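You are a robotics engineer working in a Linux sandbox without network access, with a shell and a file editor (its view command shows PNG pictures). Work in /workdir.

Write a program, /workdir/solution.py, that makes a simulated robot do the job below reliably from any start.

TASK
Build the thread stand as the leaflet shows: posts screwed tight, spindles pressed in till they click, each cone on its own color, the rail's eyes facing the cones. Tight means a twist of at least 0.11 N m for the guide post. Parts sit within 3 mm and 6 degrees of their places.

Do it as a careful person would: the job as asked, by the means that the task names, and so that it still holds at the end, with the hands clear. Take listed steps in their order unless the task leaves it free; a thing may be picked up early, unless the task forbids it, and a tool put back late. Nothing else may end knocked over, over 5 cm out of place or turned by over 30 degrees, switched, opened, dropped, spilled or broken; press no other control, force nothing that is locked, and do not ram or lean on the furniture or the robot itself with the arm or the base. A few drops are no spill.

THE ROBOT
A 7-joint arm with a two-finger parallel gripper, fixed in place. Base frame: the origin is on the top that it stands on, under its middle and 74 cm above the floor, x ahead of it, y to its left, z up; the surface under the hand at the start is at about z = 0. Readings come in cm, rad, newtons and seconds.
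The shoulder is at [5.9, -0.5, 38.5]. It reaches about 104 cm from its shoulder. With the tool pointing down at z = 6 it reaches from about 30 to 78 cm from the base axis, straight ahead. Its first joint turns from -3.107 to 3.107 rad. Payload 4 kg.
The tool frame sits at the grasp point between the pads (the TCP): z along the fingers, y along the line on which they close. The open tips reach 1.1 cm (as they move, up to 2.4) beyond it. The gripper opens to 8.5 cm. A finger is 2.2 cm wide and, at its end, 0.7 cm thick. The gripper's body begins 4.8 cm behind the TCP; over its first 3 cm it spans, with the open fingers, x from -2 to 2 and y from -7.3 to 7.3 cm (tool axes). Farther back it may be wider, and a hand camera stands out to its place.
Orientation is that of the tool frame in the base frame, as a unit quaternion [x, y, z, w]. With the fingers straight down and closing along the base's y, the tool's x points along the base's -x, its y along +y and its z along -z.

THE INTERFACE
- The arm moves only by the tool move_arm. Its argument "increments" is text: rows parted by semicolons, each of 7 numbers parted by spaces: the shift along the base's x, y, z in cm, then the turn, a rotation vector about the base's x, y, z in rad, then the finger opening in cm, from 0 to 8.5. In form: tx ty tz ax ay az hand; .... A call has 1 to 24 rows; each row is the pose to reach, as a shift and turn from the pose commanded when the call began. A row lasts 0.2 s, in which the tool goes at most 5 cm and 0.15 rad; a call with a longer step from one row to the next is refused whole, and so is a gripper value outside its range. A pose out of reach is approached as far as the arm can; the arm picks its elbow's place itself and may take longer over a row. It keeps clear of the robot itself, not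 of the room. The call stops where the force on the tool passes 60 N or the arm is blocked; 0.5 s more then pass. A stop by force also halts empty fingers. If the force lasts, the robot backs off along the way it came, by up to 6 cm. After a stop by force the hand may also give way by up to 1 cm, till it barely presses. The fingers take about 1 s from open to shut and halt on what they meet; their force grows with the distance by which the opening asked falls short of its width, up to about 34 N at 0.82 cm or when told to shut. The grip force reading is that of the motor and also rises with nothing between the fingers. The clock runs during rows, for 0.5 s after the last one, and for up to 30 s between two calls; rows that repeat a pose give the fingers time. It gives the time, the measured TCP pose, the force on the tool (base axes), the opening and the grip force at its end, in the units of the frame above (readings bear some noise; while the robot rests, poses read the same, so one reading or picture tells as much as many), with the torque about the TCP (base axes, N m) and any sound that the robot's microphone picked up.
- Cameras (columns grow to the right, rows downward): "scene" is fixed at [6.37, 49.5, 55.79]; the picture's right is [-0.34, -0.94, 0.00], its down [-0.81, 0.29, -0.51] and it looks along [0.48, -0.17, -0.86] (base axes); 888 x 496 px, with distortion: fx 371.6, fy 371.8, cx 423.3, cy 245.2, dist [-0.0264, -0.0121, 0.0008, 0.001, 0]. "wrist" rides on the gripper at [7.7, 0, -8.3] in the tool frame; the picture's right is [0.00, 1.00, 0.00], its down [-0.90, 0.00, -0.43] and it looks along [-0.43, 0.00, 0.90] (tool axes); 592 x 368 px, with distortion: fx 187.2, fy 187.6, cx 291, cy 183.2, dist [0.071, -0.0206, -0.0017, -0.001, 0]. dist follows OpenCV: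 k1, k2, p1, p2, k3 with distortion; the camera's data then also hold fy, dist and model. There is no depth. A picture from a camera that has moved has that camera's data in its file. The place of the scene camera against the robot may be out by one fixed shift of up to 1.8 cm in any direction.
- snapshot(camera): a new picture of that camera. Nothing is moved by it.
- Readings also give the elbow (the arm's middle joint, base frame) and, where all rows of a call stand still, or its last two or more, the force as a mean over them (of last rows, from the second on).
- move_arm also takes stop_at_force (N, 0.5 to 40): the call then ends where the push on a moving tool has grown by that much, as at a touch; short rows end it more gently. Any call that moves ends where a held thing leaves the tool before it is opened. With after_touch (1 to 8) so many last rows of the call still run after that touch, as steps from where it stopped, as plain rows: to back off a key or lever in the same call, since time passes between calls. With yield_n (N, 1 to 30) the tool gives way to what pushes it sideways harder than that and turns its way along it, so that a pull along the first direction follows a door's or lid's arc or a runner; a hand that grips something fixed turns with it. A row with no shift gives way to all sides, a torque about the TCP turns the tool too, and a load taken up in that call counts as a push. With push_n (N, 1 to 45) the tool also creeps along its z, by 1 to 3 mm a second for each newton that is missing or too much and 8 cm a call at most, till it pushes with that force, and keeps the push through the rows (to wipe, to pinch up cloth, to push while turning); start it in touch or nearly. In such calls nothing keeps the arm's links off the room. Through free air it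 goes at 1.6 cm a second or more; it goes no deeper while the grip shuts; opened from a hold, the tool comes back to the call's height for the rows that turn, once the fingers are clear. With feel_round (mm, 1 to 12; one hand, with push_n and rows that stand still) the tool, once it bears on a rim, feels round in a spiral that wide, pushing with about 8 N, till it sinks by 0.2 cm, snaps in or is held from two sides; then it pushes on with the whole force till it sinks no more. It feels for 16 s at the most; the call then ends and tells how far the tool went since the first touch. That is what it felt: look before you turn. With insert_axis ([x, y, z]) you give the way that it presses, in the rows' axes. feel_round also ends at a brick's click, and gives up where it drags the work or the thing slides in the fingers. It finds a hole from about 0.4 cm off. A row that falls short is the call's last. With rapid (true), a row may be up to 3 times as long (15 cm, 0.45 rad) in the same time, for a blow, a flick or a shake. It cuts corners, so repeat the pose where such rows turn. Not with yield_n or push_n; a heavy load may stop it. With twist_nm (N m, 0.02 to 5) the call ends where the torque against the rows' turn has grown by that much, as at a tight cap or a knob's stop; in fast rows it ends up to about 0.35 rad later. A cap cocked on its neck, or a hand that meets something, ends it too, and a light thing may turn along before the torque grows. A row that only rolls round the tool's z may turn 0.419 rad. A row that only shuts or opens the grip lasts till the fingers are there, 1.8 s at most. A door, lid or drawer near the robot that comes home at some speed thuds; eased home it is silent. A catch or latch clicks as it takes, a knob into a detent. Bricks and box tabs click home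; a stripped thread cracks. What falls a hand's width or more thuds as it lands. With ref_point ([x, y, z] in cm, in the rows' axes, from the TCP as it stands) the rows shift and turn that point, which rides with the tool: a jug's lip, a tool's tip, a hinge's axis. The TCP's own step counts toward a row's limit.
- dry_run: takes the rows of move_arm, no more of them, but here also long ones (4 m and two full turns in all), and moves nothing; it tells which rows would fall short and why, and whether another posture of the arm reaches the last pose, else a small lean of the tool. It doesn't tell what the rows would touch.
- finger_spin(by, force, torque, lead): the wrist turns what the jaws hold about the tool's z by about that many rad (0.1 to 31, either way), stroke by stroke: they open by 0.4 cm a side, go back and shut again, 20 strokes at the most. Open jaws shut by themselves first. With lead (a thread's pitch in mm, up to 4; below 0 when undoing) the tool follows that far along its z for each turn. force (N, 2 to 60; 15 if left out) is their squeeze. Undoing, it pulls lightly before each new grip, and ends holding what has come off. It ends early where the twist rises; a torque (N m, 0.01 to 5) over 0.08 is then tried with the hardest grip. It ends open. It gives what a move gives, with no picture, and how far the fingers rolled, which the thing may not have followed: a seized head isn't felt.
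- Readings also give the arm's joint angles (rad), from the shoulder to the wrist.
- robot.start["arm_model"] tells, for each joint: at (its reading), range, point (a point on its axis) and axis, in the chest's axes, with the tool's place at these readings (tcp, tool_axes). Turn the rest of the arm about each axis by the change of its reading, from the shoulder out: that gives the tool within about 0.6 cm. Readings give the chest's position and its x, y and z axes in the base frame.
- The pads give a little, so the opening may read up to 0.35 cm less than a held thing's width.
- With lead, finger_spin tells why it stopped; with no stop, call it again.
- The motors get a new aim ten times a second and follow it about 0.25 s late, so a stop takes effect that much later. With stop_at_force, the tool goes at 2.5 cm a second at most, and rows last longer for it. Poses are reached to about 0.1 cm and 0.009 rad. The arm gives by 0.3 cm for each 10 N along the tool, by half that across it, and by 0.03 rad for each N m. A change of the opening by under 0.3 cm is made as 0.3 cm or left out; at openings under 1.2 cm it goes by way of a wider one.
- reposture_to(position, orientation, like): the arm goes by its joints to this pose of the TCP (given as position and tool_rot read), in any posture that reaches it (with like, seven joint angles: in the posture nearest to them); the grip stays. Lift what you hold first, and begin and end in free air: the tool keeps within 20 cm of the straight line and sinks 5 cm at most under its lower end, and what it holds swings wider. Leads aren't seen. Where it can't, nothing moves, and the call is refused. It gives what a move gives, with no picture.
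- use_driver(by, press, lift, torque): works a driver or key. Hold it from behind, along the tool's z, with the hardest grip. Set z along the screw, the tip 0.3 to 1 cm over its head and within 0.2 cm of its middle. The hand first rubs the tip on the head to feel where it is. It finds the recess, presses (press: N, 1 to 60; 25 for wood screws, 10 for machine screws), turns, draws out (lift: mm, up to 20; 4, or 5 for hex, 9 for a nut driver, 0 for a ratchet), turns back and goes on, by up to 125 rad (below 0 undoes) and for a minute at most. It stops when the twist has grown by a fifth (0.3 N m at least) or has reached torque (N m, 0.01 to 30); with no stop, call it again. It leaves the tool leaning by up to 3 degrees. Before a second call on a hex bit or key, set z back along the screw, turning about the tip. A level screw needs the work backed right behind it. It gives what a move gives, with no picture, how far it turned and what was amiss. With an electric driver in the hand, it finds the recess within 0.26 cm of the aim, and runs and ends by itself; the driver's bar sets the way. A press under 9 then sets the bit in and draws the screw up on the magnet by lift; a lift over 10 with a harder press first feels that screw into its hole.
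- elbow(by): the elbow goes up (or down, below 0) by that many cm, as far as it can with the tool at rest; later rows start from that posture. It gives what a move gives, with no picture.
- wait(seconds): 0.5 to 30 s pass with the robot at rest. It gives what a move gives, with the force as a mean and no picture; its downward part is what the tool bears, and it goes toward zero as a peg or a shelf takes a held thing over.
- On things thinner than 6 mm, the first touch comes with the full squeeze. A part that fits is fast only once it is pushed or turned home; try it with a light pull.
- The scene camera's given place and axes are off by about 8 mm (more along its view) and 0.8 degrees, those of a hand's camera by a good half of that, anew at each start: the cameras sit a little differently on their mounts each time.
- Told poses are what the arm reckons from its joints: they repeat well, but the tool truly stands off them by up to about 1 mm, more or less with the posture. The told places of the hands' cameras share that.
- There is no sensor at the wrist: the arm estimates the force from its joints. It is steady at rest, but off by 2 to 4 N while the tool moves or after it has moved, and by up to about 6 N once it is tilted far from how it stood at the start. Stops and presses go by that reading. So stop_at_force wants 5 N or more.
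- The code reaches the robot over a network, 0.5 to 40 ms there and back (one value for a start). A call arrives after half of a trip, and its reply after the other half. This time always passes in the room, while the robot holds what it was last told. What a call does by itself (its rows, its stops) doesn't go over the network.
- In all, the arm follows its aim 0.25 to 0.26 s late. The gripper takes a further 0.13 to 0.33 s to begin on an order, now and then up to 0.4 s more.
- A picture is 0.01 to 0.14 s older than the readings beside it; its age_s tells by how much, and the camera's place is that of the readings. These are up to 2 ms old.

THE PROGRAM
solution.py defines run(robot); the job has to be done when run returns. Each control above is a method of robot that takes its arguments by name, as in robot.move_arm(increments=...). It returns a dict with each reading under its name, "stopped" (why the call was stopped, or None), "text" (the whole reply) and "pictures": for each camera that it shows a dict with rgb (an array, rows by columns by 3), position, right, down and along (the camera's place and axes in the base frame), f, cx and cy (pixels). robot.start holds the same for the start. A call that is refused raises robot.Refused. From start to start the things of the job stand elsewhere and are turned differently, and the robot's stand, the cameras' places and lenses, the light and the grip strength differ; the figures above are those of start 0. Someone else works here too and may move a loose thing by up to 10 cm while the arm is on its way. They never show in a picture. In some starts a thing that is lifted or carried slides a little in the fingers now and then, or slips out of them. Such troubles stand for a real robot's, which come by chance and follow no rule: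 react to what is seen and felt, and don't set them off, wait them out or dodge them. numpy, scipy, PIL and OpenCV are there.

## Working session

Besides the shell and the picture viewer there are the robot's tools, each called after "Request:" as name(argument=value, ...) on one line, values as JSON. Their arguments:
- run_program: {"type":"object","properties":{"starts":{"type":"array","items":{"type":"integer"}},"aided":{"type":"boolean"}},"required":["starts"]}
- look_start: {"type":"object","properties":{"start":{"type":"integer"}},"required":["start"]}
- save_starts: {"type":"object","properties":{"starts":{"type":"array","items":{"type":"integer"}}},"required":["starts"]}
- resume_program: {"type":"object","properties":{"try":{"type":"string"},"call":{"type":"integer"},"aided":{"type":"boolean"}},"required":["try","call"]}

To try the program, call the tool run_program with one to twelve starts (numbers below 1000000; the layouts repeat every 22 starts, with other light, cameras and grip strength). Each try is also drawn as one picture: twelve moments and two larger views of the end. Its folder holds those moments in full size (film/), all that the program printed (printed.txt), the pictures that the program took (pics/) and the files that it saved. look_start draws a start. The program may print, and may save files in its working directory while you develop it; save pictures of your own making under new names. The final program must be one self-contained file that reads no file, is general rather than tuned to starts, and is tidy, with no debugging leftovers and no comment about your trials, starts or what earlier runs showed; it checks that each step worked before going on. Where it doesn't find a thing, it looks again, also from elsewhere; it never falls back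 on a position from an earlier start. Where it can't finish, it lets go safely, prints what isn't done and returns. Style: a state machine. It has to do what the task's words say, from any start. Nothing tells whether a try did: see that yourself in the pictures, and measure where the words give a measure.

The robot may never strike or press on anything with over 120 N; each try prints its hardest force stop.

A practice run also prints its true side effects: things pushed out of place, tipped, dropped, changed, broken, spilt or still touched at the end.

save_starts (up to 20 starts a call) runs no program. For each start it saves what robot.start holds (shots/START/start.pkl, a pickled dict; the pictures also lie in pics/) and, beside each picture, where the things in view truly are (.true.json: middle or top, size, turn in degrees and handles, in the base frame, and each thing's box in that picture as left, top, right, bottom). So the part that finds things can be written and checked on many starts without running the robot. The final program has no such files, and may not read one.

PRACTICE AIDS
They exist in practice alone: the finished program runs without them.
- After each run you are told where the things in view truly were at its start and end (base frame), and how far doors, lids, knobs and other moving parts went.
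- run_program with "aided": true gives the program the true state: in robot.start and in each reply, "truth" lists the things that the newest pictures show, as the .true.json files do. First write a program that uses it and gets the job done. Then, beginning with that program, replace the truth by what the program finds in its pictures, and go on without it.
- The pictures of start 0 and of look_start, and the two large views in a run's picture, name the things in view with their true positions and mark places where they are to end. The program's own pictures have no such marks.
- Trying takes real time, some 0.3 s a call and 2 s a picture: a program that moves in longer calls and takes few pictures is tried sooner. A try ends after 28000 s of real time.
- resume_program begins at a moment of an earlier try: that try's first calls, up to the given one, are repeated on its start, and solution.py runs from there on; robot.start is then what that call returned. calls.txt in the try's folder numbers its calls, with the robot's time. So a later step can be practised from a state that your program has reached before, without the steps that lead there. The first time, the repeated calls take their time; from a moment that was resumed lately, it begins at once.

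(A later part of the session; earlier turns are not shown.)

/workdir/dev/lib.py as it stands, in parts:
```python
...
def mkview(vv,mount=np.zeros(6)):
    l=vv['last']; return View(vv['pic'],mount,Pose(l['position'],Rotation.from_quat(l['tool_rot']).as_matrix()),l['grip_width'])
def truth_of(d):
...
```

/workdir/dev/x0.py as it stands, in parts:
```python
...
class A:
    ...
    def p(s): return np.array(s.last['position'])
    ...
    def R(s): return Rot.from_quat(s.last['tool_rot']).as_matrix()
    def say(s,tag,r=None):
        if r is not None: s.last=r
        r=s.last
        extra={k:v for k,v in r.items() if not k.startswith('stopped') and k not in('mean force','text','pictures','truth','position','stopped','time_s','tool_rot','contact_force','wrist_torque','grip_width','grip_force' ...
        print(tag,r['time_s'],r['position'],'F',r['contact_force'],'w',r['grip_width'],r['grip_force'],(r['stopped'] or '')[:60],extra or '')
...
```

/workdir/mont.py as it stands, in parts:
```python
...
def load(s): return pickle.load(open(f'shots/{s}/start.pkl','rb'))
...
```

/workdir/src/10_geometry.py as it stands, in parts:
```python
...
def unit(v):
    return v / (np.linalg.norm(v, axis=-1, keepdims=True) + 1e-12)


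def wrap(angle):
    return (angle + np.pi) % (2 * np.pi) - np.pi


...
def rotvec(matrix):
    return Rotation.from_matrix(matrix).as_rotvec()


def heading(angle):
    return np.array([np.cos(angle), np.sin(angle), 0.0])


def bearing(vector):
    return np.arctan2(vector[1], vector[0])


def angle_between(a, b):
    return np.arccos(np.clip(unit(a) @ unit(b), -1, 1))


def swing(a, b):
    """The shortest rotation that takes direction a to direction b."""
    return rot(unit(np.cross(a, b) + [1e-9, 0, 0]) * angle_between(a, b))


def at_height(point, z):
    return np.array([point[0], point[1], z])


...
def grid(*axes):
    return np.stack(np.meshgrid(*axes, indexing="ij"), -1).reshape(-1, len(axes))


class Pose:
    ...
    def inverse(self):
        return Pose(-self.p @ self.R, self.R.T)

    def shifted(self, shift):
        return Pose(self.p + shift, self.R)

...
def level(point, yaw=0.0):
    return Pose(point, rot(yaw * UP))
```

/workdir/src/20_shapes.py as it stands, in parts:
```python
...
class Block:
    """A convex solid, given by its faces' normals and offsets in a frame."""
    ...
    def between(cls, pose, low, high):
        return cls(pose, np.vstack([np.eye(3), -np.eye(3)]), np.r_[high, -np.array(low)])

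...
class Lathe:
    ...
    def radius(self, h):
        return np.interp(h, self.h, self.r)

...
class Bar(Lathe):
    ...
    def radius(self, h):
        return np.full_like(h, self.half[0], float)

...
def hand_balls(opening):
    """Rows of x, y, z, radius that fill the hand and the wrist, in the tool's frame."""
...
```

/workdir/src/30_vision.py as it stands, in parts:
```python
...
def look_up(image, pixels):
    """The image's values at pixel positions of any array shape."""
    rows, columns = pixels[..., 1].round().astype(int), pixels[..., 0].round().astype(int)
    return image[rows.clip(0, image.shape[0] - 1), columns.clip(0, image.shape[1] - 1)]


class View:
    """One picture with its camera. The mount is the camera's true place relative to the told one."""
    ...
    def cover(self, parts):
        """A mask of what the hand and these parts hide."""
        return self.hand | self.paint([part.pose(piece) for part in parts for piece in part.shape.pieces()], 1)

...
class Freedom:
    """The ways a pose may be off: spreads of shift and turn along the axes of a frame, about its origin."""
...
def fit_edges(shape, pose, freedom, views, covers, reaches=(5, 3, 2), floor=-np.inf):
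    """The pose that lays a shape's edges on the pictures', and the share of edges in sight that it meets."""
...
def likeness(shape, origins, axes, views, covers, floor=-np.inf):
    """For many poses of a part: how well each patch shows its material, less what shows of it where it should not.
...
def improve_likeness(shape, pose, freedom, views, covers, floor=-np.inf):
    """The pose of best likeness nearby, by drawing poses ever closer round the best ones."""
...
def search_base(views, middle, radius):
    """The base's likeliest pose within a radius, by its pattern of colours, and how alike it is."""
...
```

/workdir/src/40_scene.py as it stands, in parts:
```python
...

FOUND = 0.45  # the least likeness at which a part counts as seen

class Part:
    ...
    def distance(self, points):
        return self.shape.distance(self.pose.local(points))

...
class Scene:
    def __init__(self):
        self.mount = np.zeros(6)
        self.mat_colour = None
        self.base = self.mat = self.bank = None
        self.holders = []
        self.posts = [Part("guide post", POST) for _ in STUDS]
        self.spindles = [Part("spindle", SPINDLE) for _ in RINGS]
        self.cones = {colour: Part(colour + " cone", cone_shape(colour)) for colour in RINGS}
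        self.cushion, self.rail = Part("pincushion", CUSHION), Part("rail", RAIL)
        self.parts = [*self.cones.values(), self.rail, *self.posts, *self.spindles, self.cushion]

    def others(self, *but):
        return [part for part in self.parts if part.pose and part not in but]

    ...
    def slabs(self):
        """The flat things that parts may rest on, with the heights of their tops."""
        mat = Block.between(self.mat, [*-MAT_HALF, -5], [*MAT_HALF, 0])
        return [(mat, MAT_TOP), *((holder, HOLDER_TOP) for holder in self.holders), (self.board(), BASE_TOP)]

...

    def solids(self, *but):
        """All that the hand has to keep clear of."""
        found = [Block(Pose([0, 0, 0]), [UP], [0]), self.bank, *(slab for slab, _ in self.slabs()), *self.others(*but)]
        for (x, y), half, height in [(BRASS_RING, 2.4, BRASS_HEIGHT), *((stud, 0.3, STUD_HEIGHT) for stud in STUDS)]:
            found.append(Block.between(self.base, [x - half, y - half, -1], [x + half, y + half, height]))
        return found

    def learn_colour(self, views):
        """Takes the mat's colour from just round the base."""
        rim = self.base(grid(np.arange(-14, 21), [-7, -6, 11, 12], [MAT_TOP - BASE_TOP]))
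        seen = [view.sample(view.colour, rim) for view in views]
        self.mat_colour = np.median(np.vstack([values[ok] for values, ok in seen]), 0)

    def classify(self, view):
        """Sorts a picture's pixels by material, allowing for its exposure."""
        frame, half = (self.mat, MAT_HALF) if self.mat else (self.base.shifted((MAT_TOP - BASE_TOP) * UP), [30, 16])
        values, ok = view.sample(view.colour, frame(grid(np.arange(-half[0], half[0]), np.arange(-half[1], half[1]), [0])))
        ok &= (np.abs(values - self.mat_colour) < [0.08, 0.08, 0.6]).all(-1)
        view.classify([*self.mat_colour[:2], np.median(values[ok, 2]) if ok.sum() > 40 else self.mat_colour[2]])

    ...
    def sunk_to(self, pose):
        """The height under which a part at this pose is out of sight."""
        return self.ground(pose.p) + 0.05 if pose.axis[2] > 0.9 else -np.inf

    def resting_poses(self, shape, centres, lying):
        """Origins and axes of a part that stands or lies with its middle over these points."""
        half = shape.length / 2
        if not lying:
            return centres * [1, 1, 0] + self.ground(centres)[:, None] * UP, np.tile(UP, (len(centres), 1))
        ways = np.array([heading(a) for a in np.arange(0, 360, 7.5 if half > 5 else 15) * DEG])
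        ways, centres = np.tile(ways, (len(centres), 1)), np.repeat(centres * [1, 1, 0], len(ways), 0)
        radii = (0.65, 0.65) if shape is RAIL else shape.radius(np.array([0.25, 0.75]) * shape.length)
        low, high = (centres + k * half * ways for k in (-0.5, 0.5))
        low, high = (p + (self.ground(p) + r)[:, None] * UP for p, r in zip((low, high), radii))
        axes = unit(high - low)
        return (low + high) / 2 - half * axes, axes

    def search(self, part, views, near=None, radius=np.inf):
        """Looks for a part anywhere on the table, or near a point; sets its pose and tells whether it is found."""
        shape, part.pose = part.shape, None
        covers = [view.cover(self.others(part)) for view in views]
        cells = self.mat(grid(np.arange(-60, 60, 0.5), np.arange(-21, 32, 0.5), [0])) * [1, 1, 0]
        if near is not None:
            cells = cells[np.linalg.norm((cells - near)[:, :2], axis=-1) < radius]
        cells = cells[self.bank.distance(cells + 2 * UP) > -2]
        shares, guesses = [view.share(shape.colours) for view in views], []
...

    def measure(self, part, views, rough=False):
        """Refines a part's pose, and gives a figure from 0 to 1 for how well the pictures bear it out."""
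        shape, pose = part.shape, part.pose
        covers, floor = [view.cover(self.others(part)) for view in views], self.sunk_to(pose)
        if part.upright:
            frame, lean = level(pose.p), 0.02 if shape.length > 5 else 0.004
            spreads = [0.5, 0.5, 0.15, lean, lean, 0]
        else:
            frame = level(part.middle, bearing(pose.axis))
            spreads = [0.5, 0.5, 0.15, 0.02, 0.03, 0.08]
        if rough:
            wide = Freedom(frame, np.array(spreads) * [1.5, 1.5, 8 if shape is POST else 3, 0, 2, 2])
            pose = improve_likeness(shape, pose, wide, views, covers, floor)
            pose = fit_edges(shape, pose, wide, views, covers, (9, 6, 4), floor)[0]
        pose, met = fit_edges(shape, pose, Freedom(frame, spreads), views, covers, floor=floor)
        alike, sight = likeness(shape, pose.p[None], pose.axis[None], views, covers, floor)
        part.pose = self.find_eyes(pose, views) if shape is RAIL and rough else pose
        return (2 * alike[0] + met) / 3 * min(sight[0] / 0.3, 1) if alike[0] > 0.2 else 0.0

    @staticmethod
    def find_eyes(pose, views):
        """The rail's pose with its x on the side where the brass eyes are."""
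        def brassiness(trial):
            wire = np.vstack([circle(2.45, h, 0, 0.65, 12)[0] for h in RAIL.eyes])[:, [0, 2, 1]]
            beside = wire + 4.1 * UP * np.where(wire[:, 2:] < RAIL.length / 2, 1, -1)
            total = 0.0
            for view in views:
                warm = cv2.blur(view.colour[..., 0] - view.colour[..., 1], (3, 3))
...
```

```bash
cd /workdir; python3 - <<'E'
s=open('src/40_scene.py').read()
a=s.index("    def measure(self"); b=s.index("    @staticmethod")
s=s[:a]+'''    def at_rest(self, part, pose):
        """The pose of plain rest that a pose is close to, or None."""
        shape, ground = part.shape, float(self.ground(pose.p))
        if pose.axis[2] > np.cos(7 * DEG):
            sunk = {POST: 1.4 * (ground == HOLDER_TOP), SPINDLE: 1.3 * (ground > MAT_TOP)}.get(shape, 0)
            rest = Pose(at_height(pose(UP * shape.length / 2), ground - sunk))
            return rest if abs(rest.p[2] - pose.p[2]) < (1.2 if shape is POST else 0.8) else None
        origin, axis = self.lying(shape, pose(UP * shape.length / 2)[None], unit(pose.axis * [1, 1, 0])[None])
        rest = Pose(origin[0], swing(pose.axis, axis[0]) @ pose.R)
        return rest if angle_between(rest.axis, pose.axis) < 6 * DEG and abs(rest.p[2] - pose.p[2]) < 0.7 else None

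    def measure(self, part, views, rough=False):
        """Refines a part's pose, and gives a figure from 0 to 1 for how well the pictures bear it out."""
        shape, pose, upright = part.shape, part.pose, part.upright
        covers, floor = [view.cover(self.others(part)) for view in views], self.sunk_to(pose)

        def freedom(shift, height, lean, turn):
            frame = level(pose(UP * shape.length / 2), bearing(pose.axis))
            return Freedom(frame, [shift, shift, height, lean, lean, 0 if upright else turn])

        if rough:
            pose = improve_likeness(shape, pose, freedom(0.8, 0.6, 0.05, 0.15), views, covers, floor)
            pose = fit_edges(shape, pose, freedom(0.5, 0.5, 0.05, 0.1), views, covers, (9, 6, 4), floor)[0]
        rest = self.at_rest(part, pose)
        pose, lean = rest or pose, 0.03 if rest is None else 0.01 if shape in (POST, SPINDLE) or not upright else 0.002
        pose, met = fit_edges(shape, pose, freedom(0.5, 0.05 if rest else 0.3, lean, 0.08), views, covers, floor=floor)
        alike, sight = likeness(shape, pose.p[None], pose.axis[None], views, covers, floor)
        part.pose = self.find_eyes(pose, views) if shape is RAIL and rough else pose
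        return (2 * alike[0] + met) / 3 * min(sight[0] / 0.3, 1) if alike[0] > 0.2 else 0.0

    def measure_held(self, part, tool, view):
        """Refines the pose of a part in the fingers, where it can only have slid or swung along the pads."""
        shape, covers, results = part.shape, [view.hand], []
        for far in (False, True):
            pose = part.pose
            if far:
                wide = Freedom(tool, [0.8, 0.02, 1.0, 0, 0.15, 0])
                pose = fit_edges(shape, improve_likeness(shape, pose, wide, [view], covers), wide, [view], covers, (9, 6))[0]
            pose, met = fit_edges(shape, pose, Freedom(tool, [0.15, 0.04, 0.25, 0.004, 0.03, 0.004]), [view], covers)
            alike = likeness(shape, pose.p[None], pose.axis[None], [view], covers)[0][0]
            results.append(((alike + met) / 2 - 0.03 * far, pose))
        quality, part.pose = max(results, key=lambda result: result[0])
        return quality

    def is_missing(self, part, view):
        """Whether a picture has a good sight of a part's place and does not show it there."""
        alike, sight = likeness(part.shape, part.pose.p[None], part.pose.axis[None], [view],
                                [view.cover(self.others(part))], self.sunk_to(part.pose))
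        return sight[0] > 0.5 and alike[0] < 0.12 and np.linalg.norm(part.middle - view.pose.p) < 50

    def track_base(self, views):
        """Measures the base anew, with what is seated on it; tells whether it is seen."""
        covers = [view.cover(self.others()) for view in views]
        for moved in (False, True):
            guess = search_base(views, self.base.p, 16)[0] if moved else self.base
            guess = Pose(at_height(guess.p, self.base.p[2]), guess.R)
            if moved:
                covers = [view.hand for view in views]
            base, met = fit_edges(BOARD, guess, Freedom(guess, [0.5, 0.5, 0, 0, 0, 0.03]), views, covers,
                                  (9, 5, 3, 2) if moved else (5, 3, 2))
            if met > (0.3 if moved else 0.5):
                for part in self.parts:
                    if part.seat and part.pose:
                        part.pose = base @ self.base.inverse() @ part.pose
                self.base = base
                return True
        return False

'''+s[b:]
a=s.index("    def resting_poses"); b=s.index("    def search(self")
s=s[:a]+'''    def lying(self, shape, centres, ways):
        """Origins and axes of a part that lies over these points, headed these ways."""
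        radii = [RAIL.half[1]] * 2 if shape is RAIL else {SPINDLE: (0.8, 0.55), CUSHION: (2.19, 2.19)}.get(
            shape, shape.radius(np.array([0.25, 0.75]) * shape.length))
        low, high = (centres * [1, 1, 0] + k * shape.length * ways for k in (-0.25, 0.25))
        low, high = (p + (self.ground(p) + r)[:, None] * UP for p, r in zip((low, high), radii))
        return (low + high) / 2 - shape.length / 2 * unit(high - low), unit(high - low)

    def resting_poses(self, shape, centres, lying):
        """Origins and axes of a part that stands or lies with its middle over these points."""
        if not lying:
            return centres + self.ground(centres)[:, None] * UP, np.tile(UP, (len(centres), 1))
        ways = np.array([heading(a) for a in np.arange(0, 360, 7.5 if shape.length > 10 else 15) * DEG])
        return self.lying(shape, np.repeat(centres, len(ways), 0), np.tile(ways, (len(centres), 1)))

'''+s[b:]
a=s.index("    def solids"); b=s.index("    def learn_colour")
s=s[:a]+'''    def clearance(self, points, radii, but=(), floors=1.0):
        """The least gap between balls and all that is known; gaps to the flat things count floors times."""
        if not self.surveyed:
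            return (points[..., 2] - radii - UNKNOWN_TOP).min(-1)
        flat = [Block(Pose([0, 0, 0]), [UP], [0]), *(slab for slab, _ in self.slabs()),
                Block.between(self.base, [*np.subtract(BRASS_RING, 2.4), -1], [*np.add(BRASS_RING, 2.4), BRASS_HEIGHT]),
                *(Block.between(self.base, [x - 0.3, y - 0.3, -1], [x + 0.3, y + 0.3, STUD_HEIGHT]) for x, y in STUDS)]
        gaps = [(solid.distance(points) - radii).min(-1) * floors for solid in flat]
        gaps += [(solid.distance(points) - radii).min(-1) for solid in [self.bank, *self.others(*but)]]
        return np.min(gaps, 0)

'''+s[b:]
s=s.replace("        self.holders = []\n","        self.holders, self.surveyed = [], False\n")
s=s.replace("FOUND = 0.45  # the least likeness at which a part counts as seen","FOUND = 0.42  # the least figure of measure() at which a part counts as seen\nUNKNOWN_TOP = 21.0  # until the table is surveyed, the hand stays over this height")
open('src/40_scene.py','w').write(s)
E
cat > src/50_arm.py <<'E'

# ---------------------------------------------------------------- the arm

DOWN = np.diag([1.0, -1.0, -1.0])  # the tool with its fingers down and its x along the base's x
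CAMERA = np.array([7.7, 0.0, -8.3])  # in the tool's frame
WRIST_TO_TCP, WRIST_REACH = 30.95, 72.3
WIDE_OPEN = 8.5


class Setback(Exception):
    """Something did not go as planned; the job backs off and takes stock."""


class Slip(Setback):
    """The held part has left the fingers."""


def tool_at(point, yaw, pitch=0.0):
    """A tool pose whose x is headed along yaw and whose fingers are pitched that way."""
    return Pose(point, rot(yaw * UP) @ DOWN @ rot([0, pitch, 0]))


def tilt_of(tool):
    return angle_between(tool.axis, -UP)


class Arm:
    def __init__(self, robot, scene):
        self.robot, self.scene = robot, scene
        self.held = self.grip = None  # the part in the fingers, and its pose in the tool's frame
        self.held_width = 0.0
        self.opening = WIDE_OPEN
        self.note(robot.start)
        points = np.array(robot.start["arm_model"]["point"]) + robot.start["chest position"]
        self.shoulder = at_height(points[0], points[1][2])

    def note(self, reply):
        """Takes in a call's readings."""
        self.reply = reply
        self.tool = Pose(reply["position"], Rotation.from_quat(reply["tool_rot"]).as_matrix())
        self.width = reply["grip_width"]
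        if self.held:
            if "left the tool" in (reply["stopped"] or "") or self.width < 0.6 * self.held_width:
                self.held.pose, part, self.held = self.tool @ self.grip, self.held, None
                raise Slip(f"the {part.name} slipped out of the fingers")
            self.held.pose = self.tool @ self.grip
        return reply

    def span(self, tool):
        """From the shoulder to the wrist."""
        return tool.p - WRIST_TO_TCP * tool.axis - self.shoulder

    def roll(self, tool):
        """About how far the last joint is turned at a pose."""
        return wrap(bearing((swing(tool.axis, -UP) @ tool.R)[:, 0]) - bearing(self.span(tool)))

    def reaches(self, tool):
        return 30 < np.linalg.norm(self.span(tool)) < WRIST_REACH and abs(self.roll(tool)) < 168 * DEG

    def coordinates(self, tool):
        """Position, heading and lean of a pose; a straight line in them keeps the last joint in its range."""
        roll = self.roll(tool)
        if tool is self.tool:
            last = self.reply["joint angles"][6]
            roll = last + wrap(roll - last)
        yaw = bearing(self.span(tool)) + roll
        return np.r_[tool.p, yaw, (rot(-yaw * UP) @ rotvec(swing(-UP, tool.axis)))[:2]]

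    def line(self, stops, step):
        """Poses along straight lines through coordinates, drawn in where they would be out of reach."""
        poses = []
        for a, b in zip(stops, stops[1:]):
            count = np.ceil(max(np.linalg.norm((b - a)[:3]) / step, np.linalg.norm((b - a)[3:]) / 0.1, 1e-3))
            for c in np.linspace(a, b, int(count) + 1)[1:]:
                tool = Pose(c[:3], rot(c[3] * UP) @ rot([c[4], c[5], 0]) @ DOWN)
                span = self.span(tool)
                excess = np.hypot(*span[:2]) - np.sqrt(max(WRIST_REACH ** 2 - span[2] ** 2, 0))
                poses.append(tool.shifted(-max(excess, 0) * unit(span * [1, 1, 0])))
        return poses

    def clearance(self, tools, opening, load=None, but=(), floors=1.0):
        """The gap that the hand keeps at each pose; load is (shape, grip) of a part in it."""
        balls = hand_balls(opening)
        if load:
            own = load[0].balls()
            balls = np.vstack([balls, np.c_[load[1](own[:, :3]), own[:, 3]]])
        return self.scene.clearance(np.array([tool(balls[:, :3]) for tool in tools]), balls[:, 3], but, floors)

    def gaps(self, tools, opening=None):
        """Clearances of the hand as it is now, with what it holds."""
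        if self.held:
            return self.clearance(tools, self.width, (self.held.shape, self.grip), [self.held])
        return self.clearance(tools, opening or self.opening)

    def rows(self, tools, start):
        return ";".join(" ".join(f"{value:.4f}" for value in (*(tool.p - start.p), *rotvec(tool.R @ start.R.T), self.opening))
                        for tool in tools)

    def follow(self, tools, **options):
        """Moves through poses a row apart; tells whether it was stopped on the way."""
        start = self.tool
        for i in range(0, len(tools), 24):
            if self.note(self.robot.move_arm(increments=self.rows(tools[i:i + 24], start), **options))["stopped"]:
                return True
            start = tools[i:i + 24][-1]
        return False

    def can_follow(self, tools):
        """Asks the robot whether it could go through these poses."""
        picked = [tools[i] for i in np.unique(np.linspace(0, len(tools) - 1, 24).round().astype(int))]
        try:
            return "fall short" not in self.robot.dry_run(increments=self.rows(picked, self.tool))["text"]
        except self.robot.Refused:
            return False

    def route(self, goal, opening):
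        """The lowest way to a pose, up, over and down, that keeps clear of everything; None if there is none."""
        start, end = self.coordinates(self.tool), self.coordinates(goal)
        margin = min(1.5, *(self.gaps([self.tool, goal], opening) - 0.15))
        step = 2.5 if self.held else 3.5
        middle = np.r_[(start[:3] + end[:3]) / 2, start[3:]]
        for height in [None, *np.arange(max(start[2], end[2]), 44, 2.5)]:
            a, b = (np.r_[c[:2], height or c[2], c[3:]] for c in (start, end))
            for turns in ([], [np.r_[a[:3], b[3:]]], [np.r_[b[:3], a[3:]]]):
                stops = [start, a, *turns, b, end]
                stops = [c for c, last in zip(stops, [None, *stops]) if last is None or np.abs(c - last).max() > 1e-6]
                if len(stops) == 1:
                    return [goal]
                if self.gaps(self.line(stops, 1.2), opening).min() > margin:
                    tools = self.line(stops, step)
                    if self.can_follow(tools):
                        return tools
        return None

    def travel(self, goal, opening=None):
        """Goes to a pose through free air."""
        opening = 0.0 if self.held else opening or self.opening
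        if abs(opening - self.opening) > 0.3 and self.gaps([self.tool], opening)[0] > 0.3:
            self.set_fingers(opening)
        tools = self.route(goal, self.opening)
        if tools is None:
            raise Setback("there is no free way for the hand")
        if self.follow(tools + tools[-1:]) or np.linalg.norm(self.tool.p - goal.p) > 0.8:
            raise Setback("the arm was stopped on its way")
        if abs(opening - self.opening) > 0.3:
            self.set_fingers(opening)

    def go_straight(self, goal, step=1.0, **options):
        """Goes straight to a pose nearby; tells whether it was stopped on the way."""
        shift, turn = goal.p - self.tool.p, rotvec(goal.R @ self.tool.R.T)
        count = int(max(np.linalg.norm(shift) / step, np.linalg.norm(turn) / 0.06)) + 1
        return self.follow([Pose(self.tool.p + t * shift, rot(t * turn) @ self.tool.R)
                            for t in np.linspace(0, 1, count + 1)[1:]], **options)

    def shift(self, by, step=1.0, **options):
        return self.go_straight(self.tool.shifted(by), step, **options)

    def settle(self, point, offset=(0, 0, 0)):
        """Brings a point of the tool's frame to a point in the room, as exactly as the arm can."""
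        for _ in range(4):
            miss = point - self.tool(offset)
            if np.linalg.norm(miss * [1, 1, 0.4]) < 0.045:
                break
            self.shift(miss)

    def back_out(self, way, most=14.0):
        """Moves the way given until the hand and its load are in free air."""
        lengths = np.arange(0.5, most, 0.5)
        tools = [self.tool.shifted(way * length) for length in lengths]
        gaps = np.where([np.linalg.norm(self.span(tool)) < WRIST_REACH + 0.5 for tool in tools], self.gaps(tools), -9)
        self.shift(way * lengths[np.argmax(np.minimum(gaps, 1.7))], step=1.2)

    def set_fingers(self, opening):
        self.opening = float(np.clip(opening, 0, WIDE_OPEN))
        self.follow([self.tool] * 2)

    def let_go(self, by=1.4):
        self.held = None
        self.set_fingers(self.width + by)

    def look(self):
        """A picture from the wrist camera."""
        picture = self.robot.snapshot(camera="wrist")["pictures"]["wrist"]
        view = View(picture, self.scene.mount, self.tool, self.width)
        if self.scene.mat_colour is not None:
            self.scene.classify(view)
        return view

    def viewpoint(self, target, distance, roll, pitch):
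        """The tool pose that has the target ahead of the fingers in the picture, from this distance."""
        tool = tool_at([0, 0, 0], bearing(target - self.shoulder) + roll, pitch)
        return tool.shifted(target - tool(CAMERA + distance * np.array([-0.21, 0, 0.98])))

    def look_at(self, target, distance, roll=None, pitch=0.0, unlike=()):
        """Takes a picture of a point from a free place, near the angles asked and unlike the views given."""
        roll = np.clip(self.roll(self.tool), -2, 2) if roll is None else roll
        choices = []
        for more, turn, lean in grid([0, 4, 9], np.arange(-135, 136, 22.5) * DEG, np.arange(-24, 37, 12) * DEG):
            tool = self.viewpoint(target, distance + more, turn, lean)
            if self.reaches(tool) and all(angle_between(tool(CAMERA) - target, v.pose.p - target) > 0.4 for v in unlike):
                choices.append((more / 10 + abs(turn - roll) / 2 + 2 * abs(lean - pitch), tool))
        for _, tool in sorted(choices, key=lambda choice: choice[0])[:40]:
            if self.gaps([tool], WIDE_OPEN)[0] > 2 and self.route(tool, self.opening):
                self.travel(tool, WIDE_OPEN)
                return self.look()
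        raise Setback("there is no place to look from")

E
sed -i '/middle = np.r_\[(start\[:3\]/d' src/50_arm.py
export OMP_NUM_THREADS=1; python3 /tmp/t2.py 1 2 8 15 33| grep -v mat; grep -rh "fall short" runs/*/printed.txt | head -3 | cut -c1-400; grep -rh -i "dry" runs/*/printed.txt | head -5 | cut -c1-300; grep -h "dry" runs/*/calls.txt | head -3 | cut -c1-300
```

```text
   pink 0.89 [0 -1 1] 1|yell 0.86 [0 -1 0] 0|blue 0.82 [0 -1 0] 0|rail 0.90 [-1 -1 -1] 0|guid 0.82 [0 -2 0] 0|guid 0.85 [1 -2 0] 0|spin 0.72 [0 -1 -1] 0|spin 0.66 [0 -1 -1] 0|spin 0.70 [0 -1 -1] 0|pinc 0.81 [0 -1 0] 0 17s
   pink 0.85 [-1 -2 0] 0|yell 0.81 [-1 -3 -1] 0|blue 0.82 [-1 -2 0] 0|rail 0.95 [-1 -1 -1] -0|guid 0.82 [-1 -1 0] 0|guid 0.80 [-1 -1 5] 8|spin 0.76 [-1 -1 -1] 0|spin 0.70 [-1 -1 -2] 0|spin 0.73 [-2 -1 -1] 0|pinc 0.65 [-2 -2 0] 0 17s
   pink 0.85 [1 0 0] 0|yell 0.83 [0 0 0] 0|blue 0.75 [1 0 1] 0|rail 0.91 [0 0 -1] -0|guid 0.81 [1 0 0] 1|guid 0.71 [1 1 7] 8|spin 0.74 [1 0 -1] 0|spin 0.64 [1 0 0] 0|spin 0.71 [1 0 0] 0|pinc 0.81 [1 0 0] 0 15s
   pink 0.85 [2 0 0] 0|yell 0.83 [1 0 0] 0|blue 0.86 [2 1 1] 0|rail 0.95 [1 -1 -1] -0|guid 0.86 [3 -1 0] 0|guid 0.85 [2 -1 0] 0|spin 0.79 [2 -1 -1] 0|spin 0.65 [2 -1 -1] 0|spin 0.74 [2 -1 -1] 0|pinc 0.79 [1 -1 -1] 0 15s
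   pink 0.80 [0 0 0] 0|yell 0.84 [1 0 0] 0|blue 0.82 [0 0 1] 1|rail 0.90 [1 0 -1] 0|guid 0.83 [0 0 0] 0|guid 0.85 [1 0 0] 0|spin 0.70 [1 0 -1] 0|spin 0.66 [1 0 -1] 0|spin 0.73 [0 0 -1] 0|pinc 0.81 [0 0 0] 0 13s
would fall short: row 1 (row 1: joint 4 at its end (1 is at the shoulder); short by 30.0 cm and 0.0 rad; no clear posture reaches the last pose from here)
3 3.9 s dry_run
```

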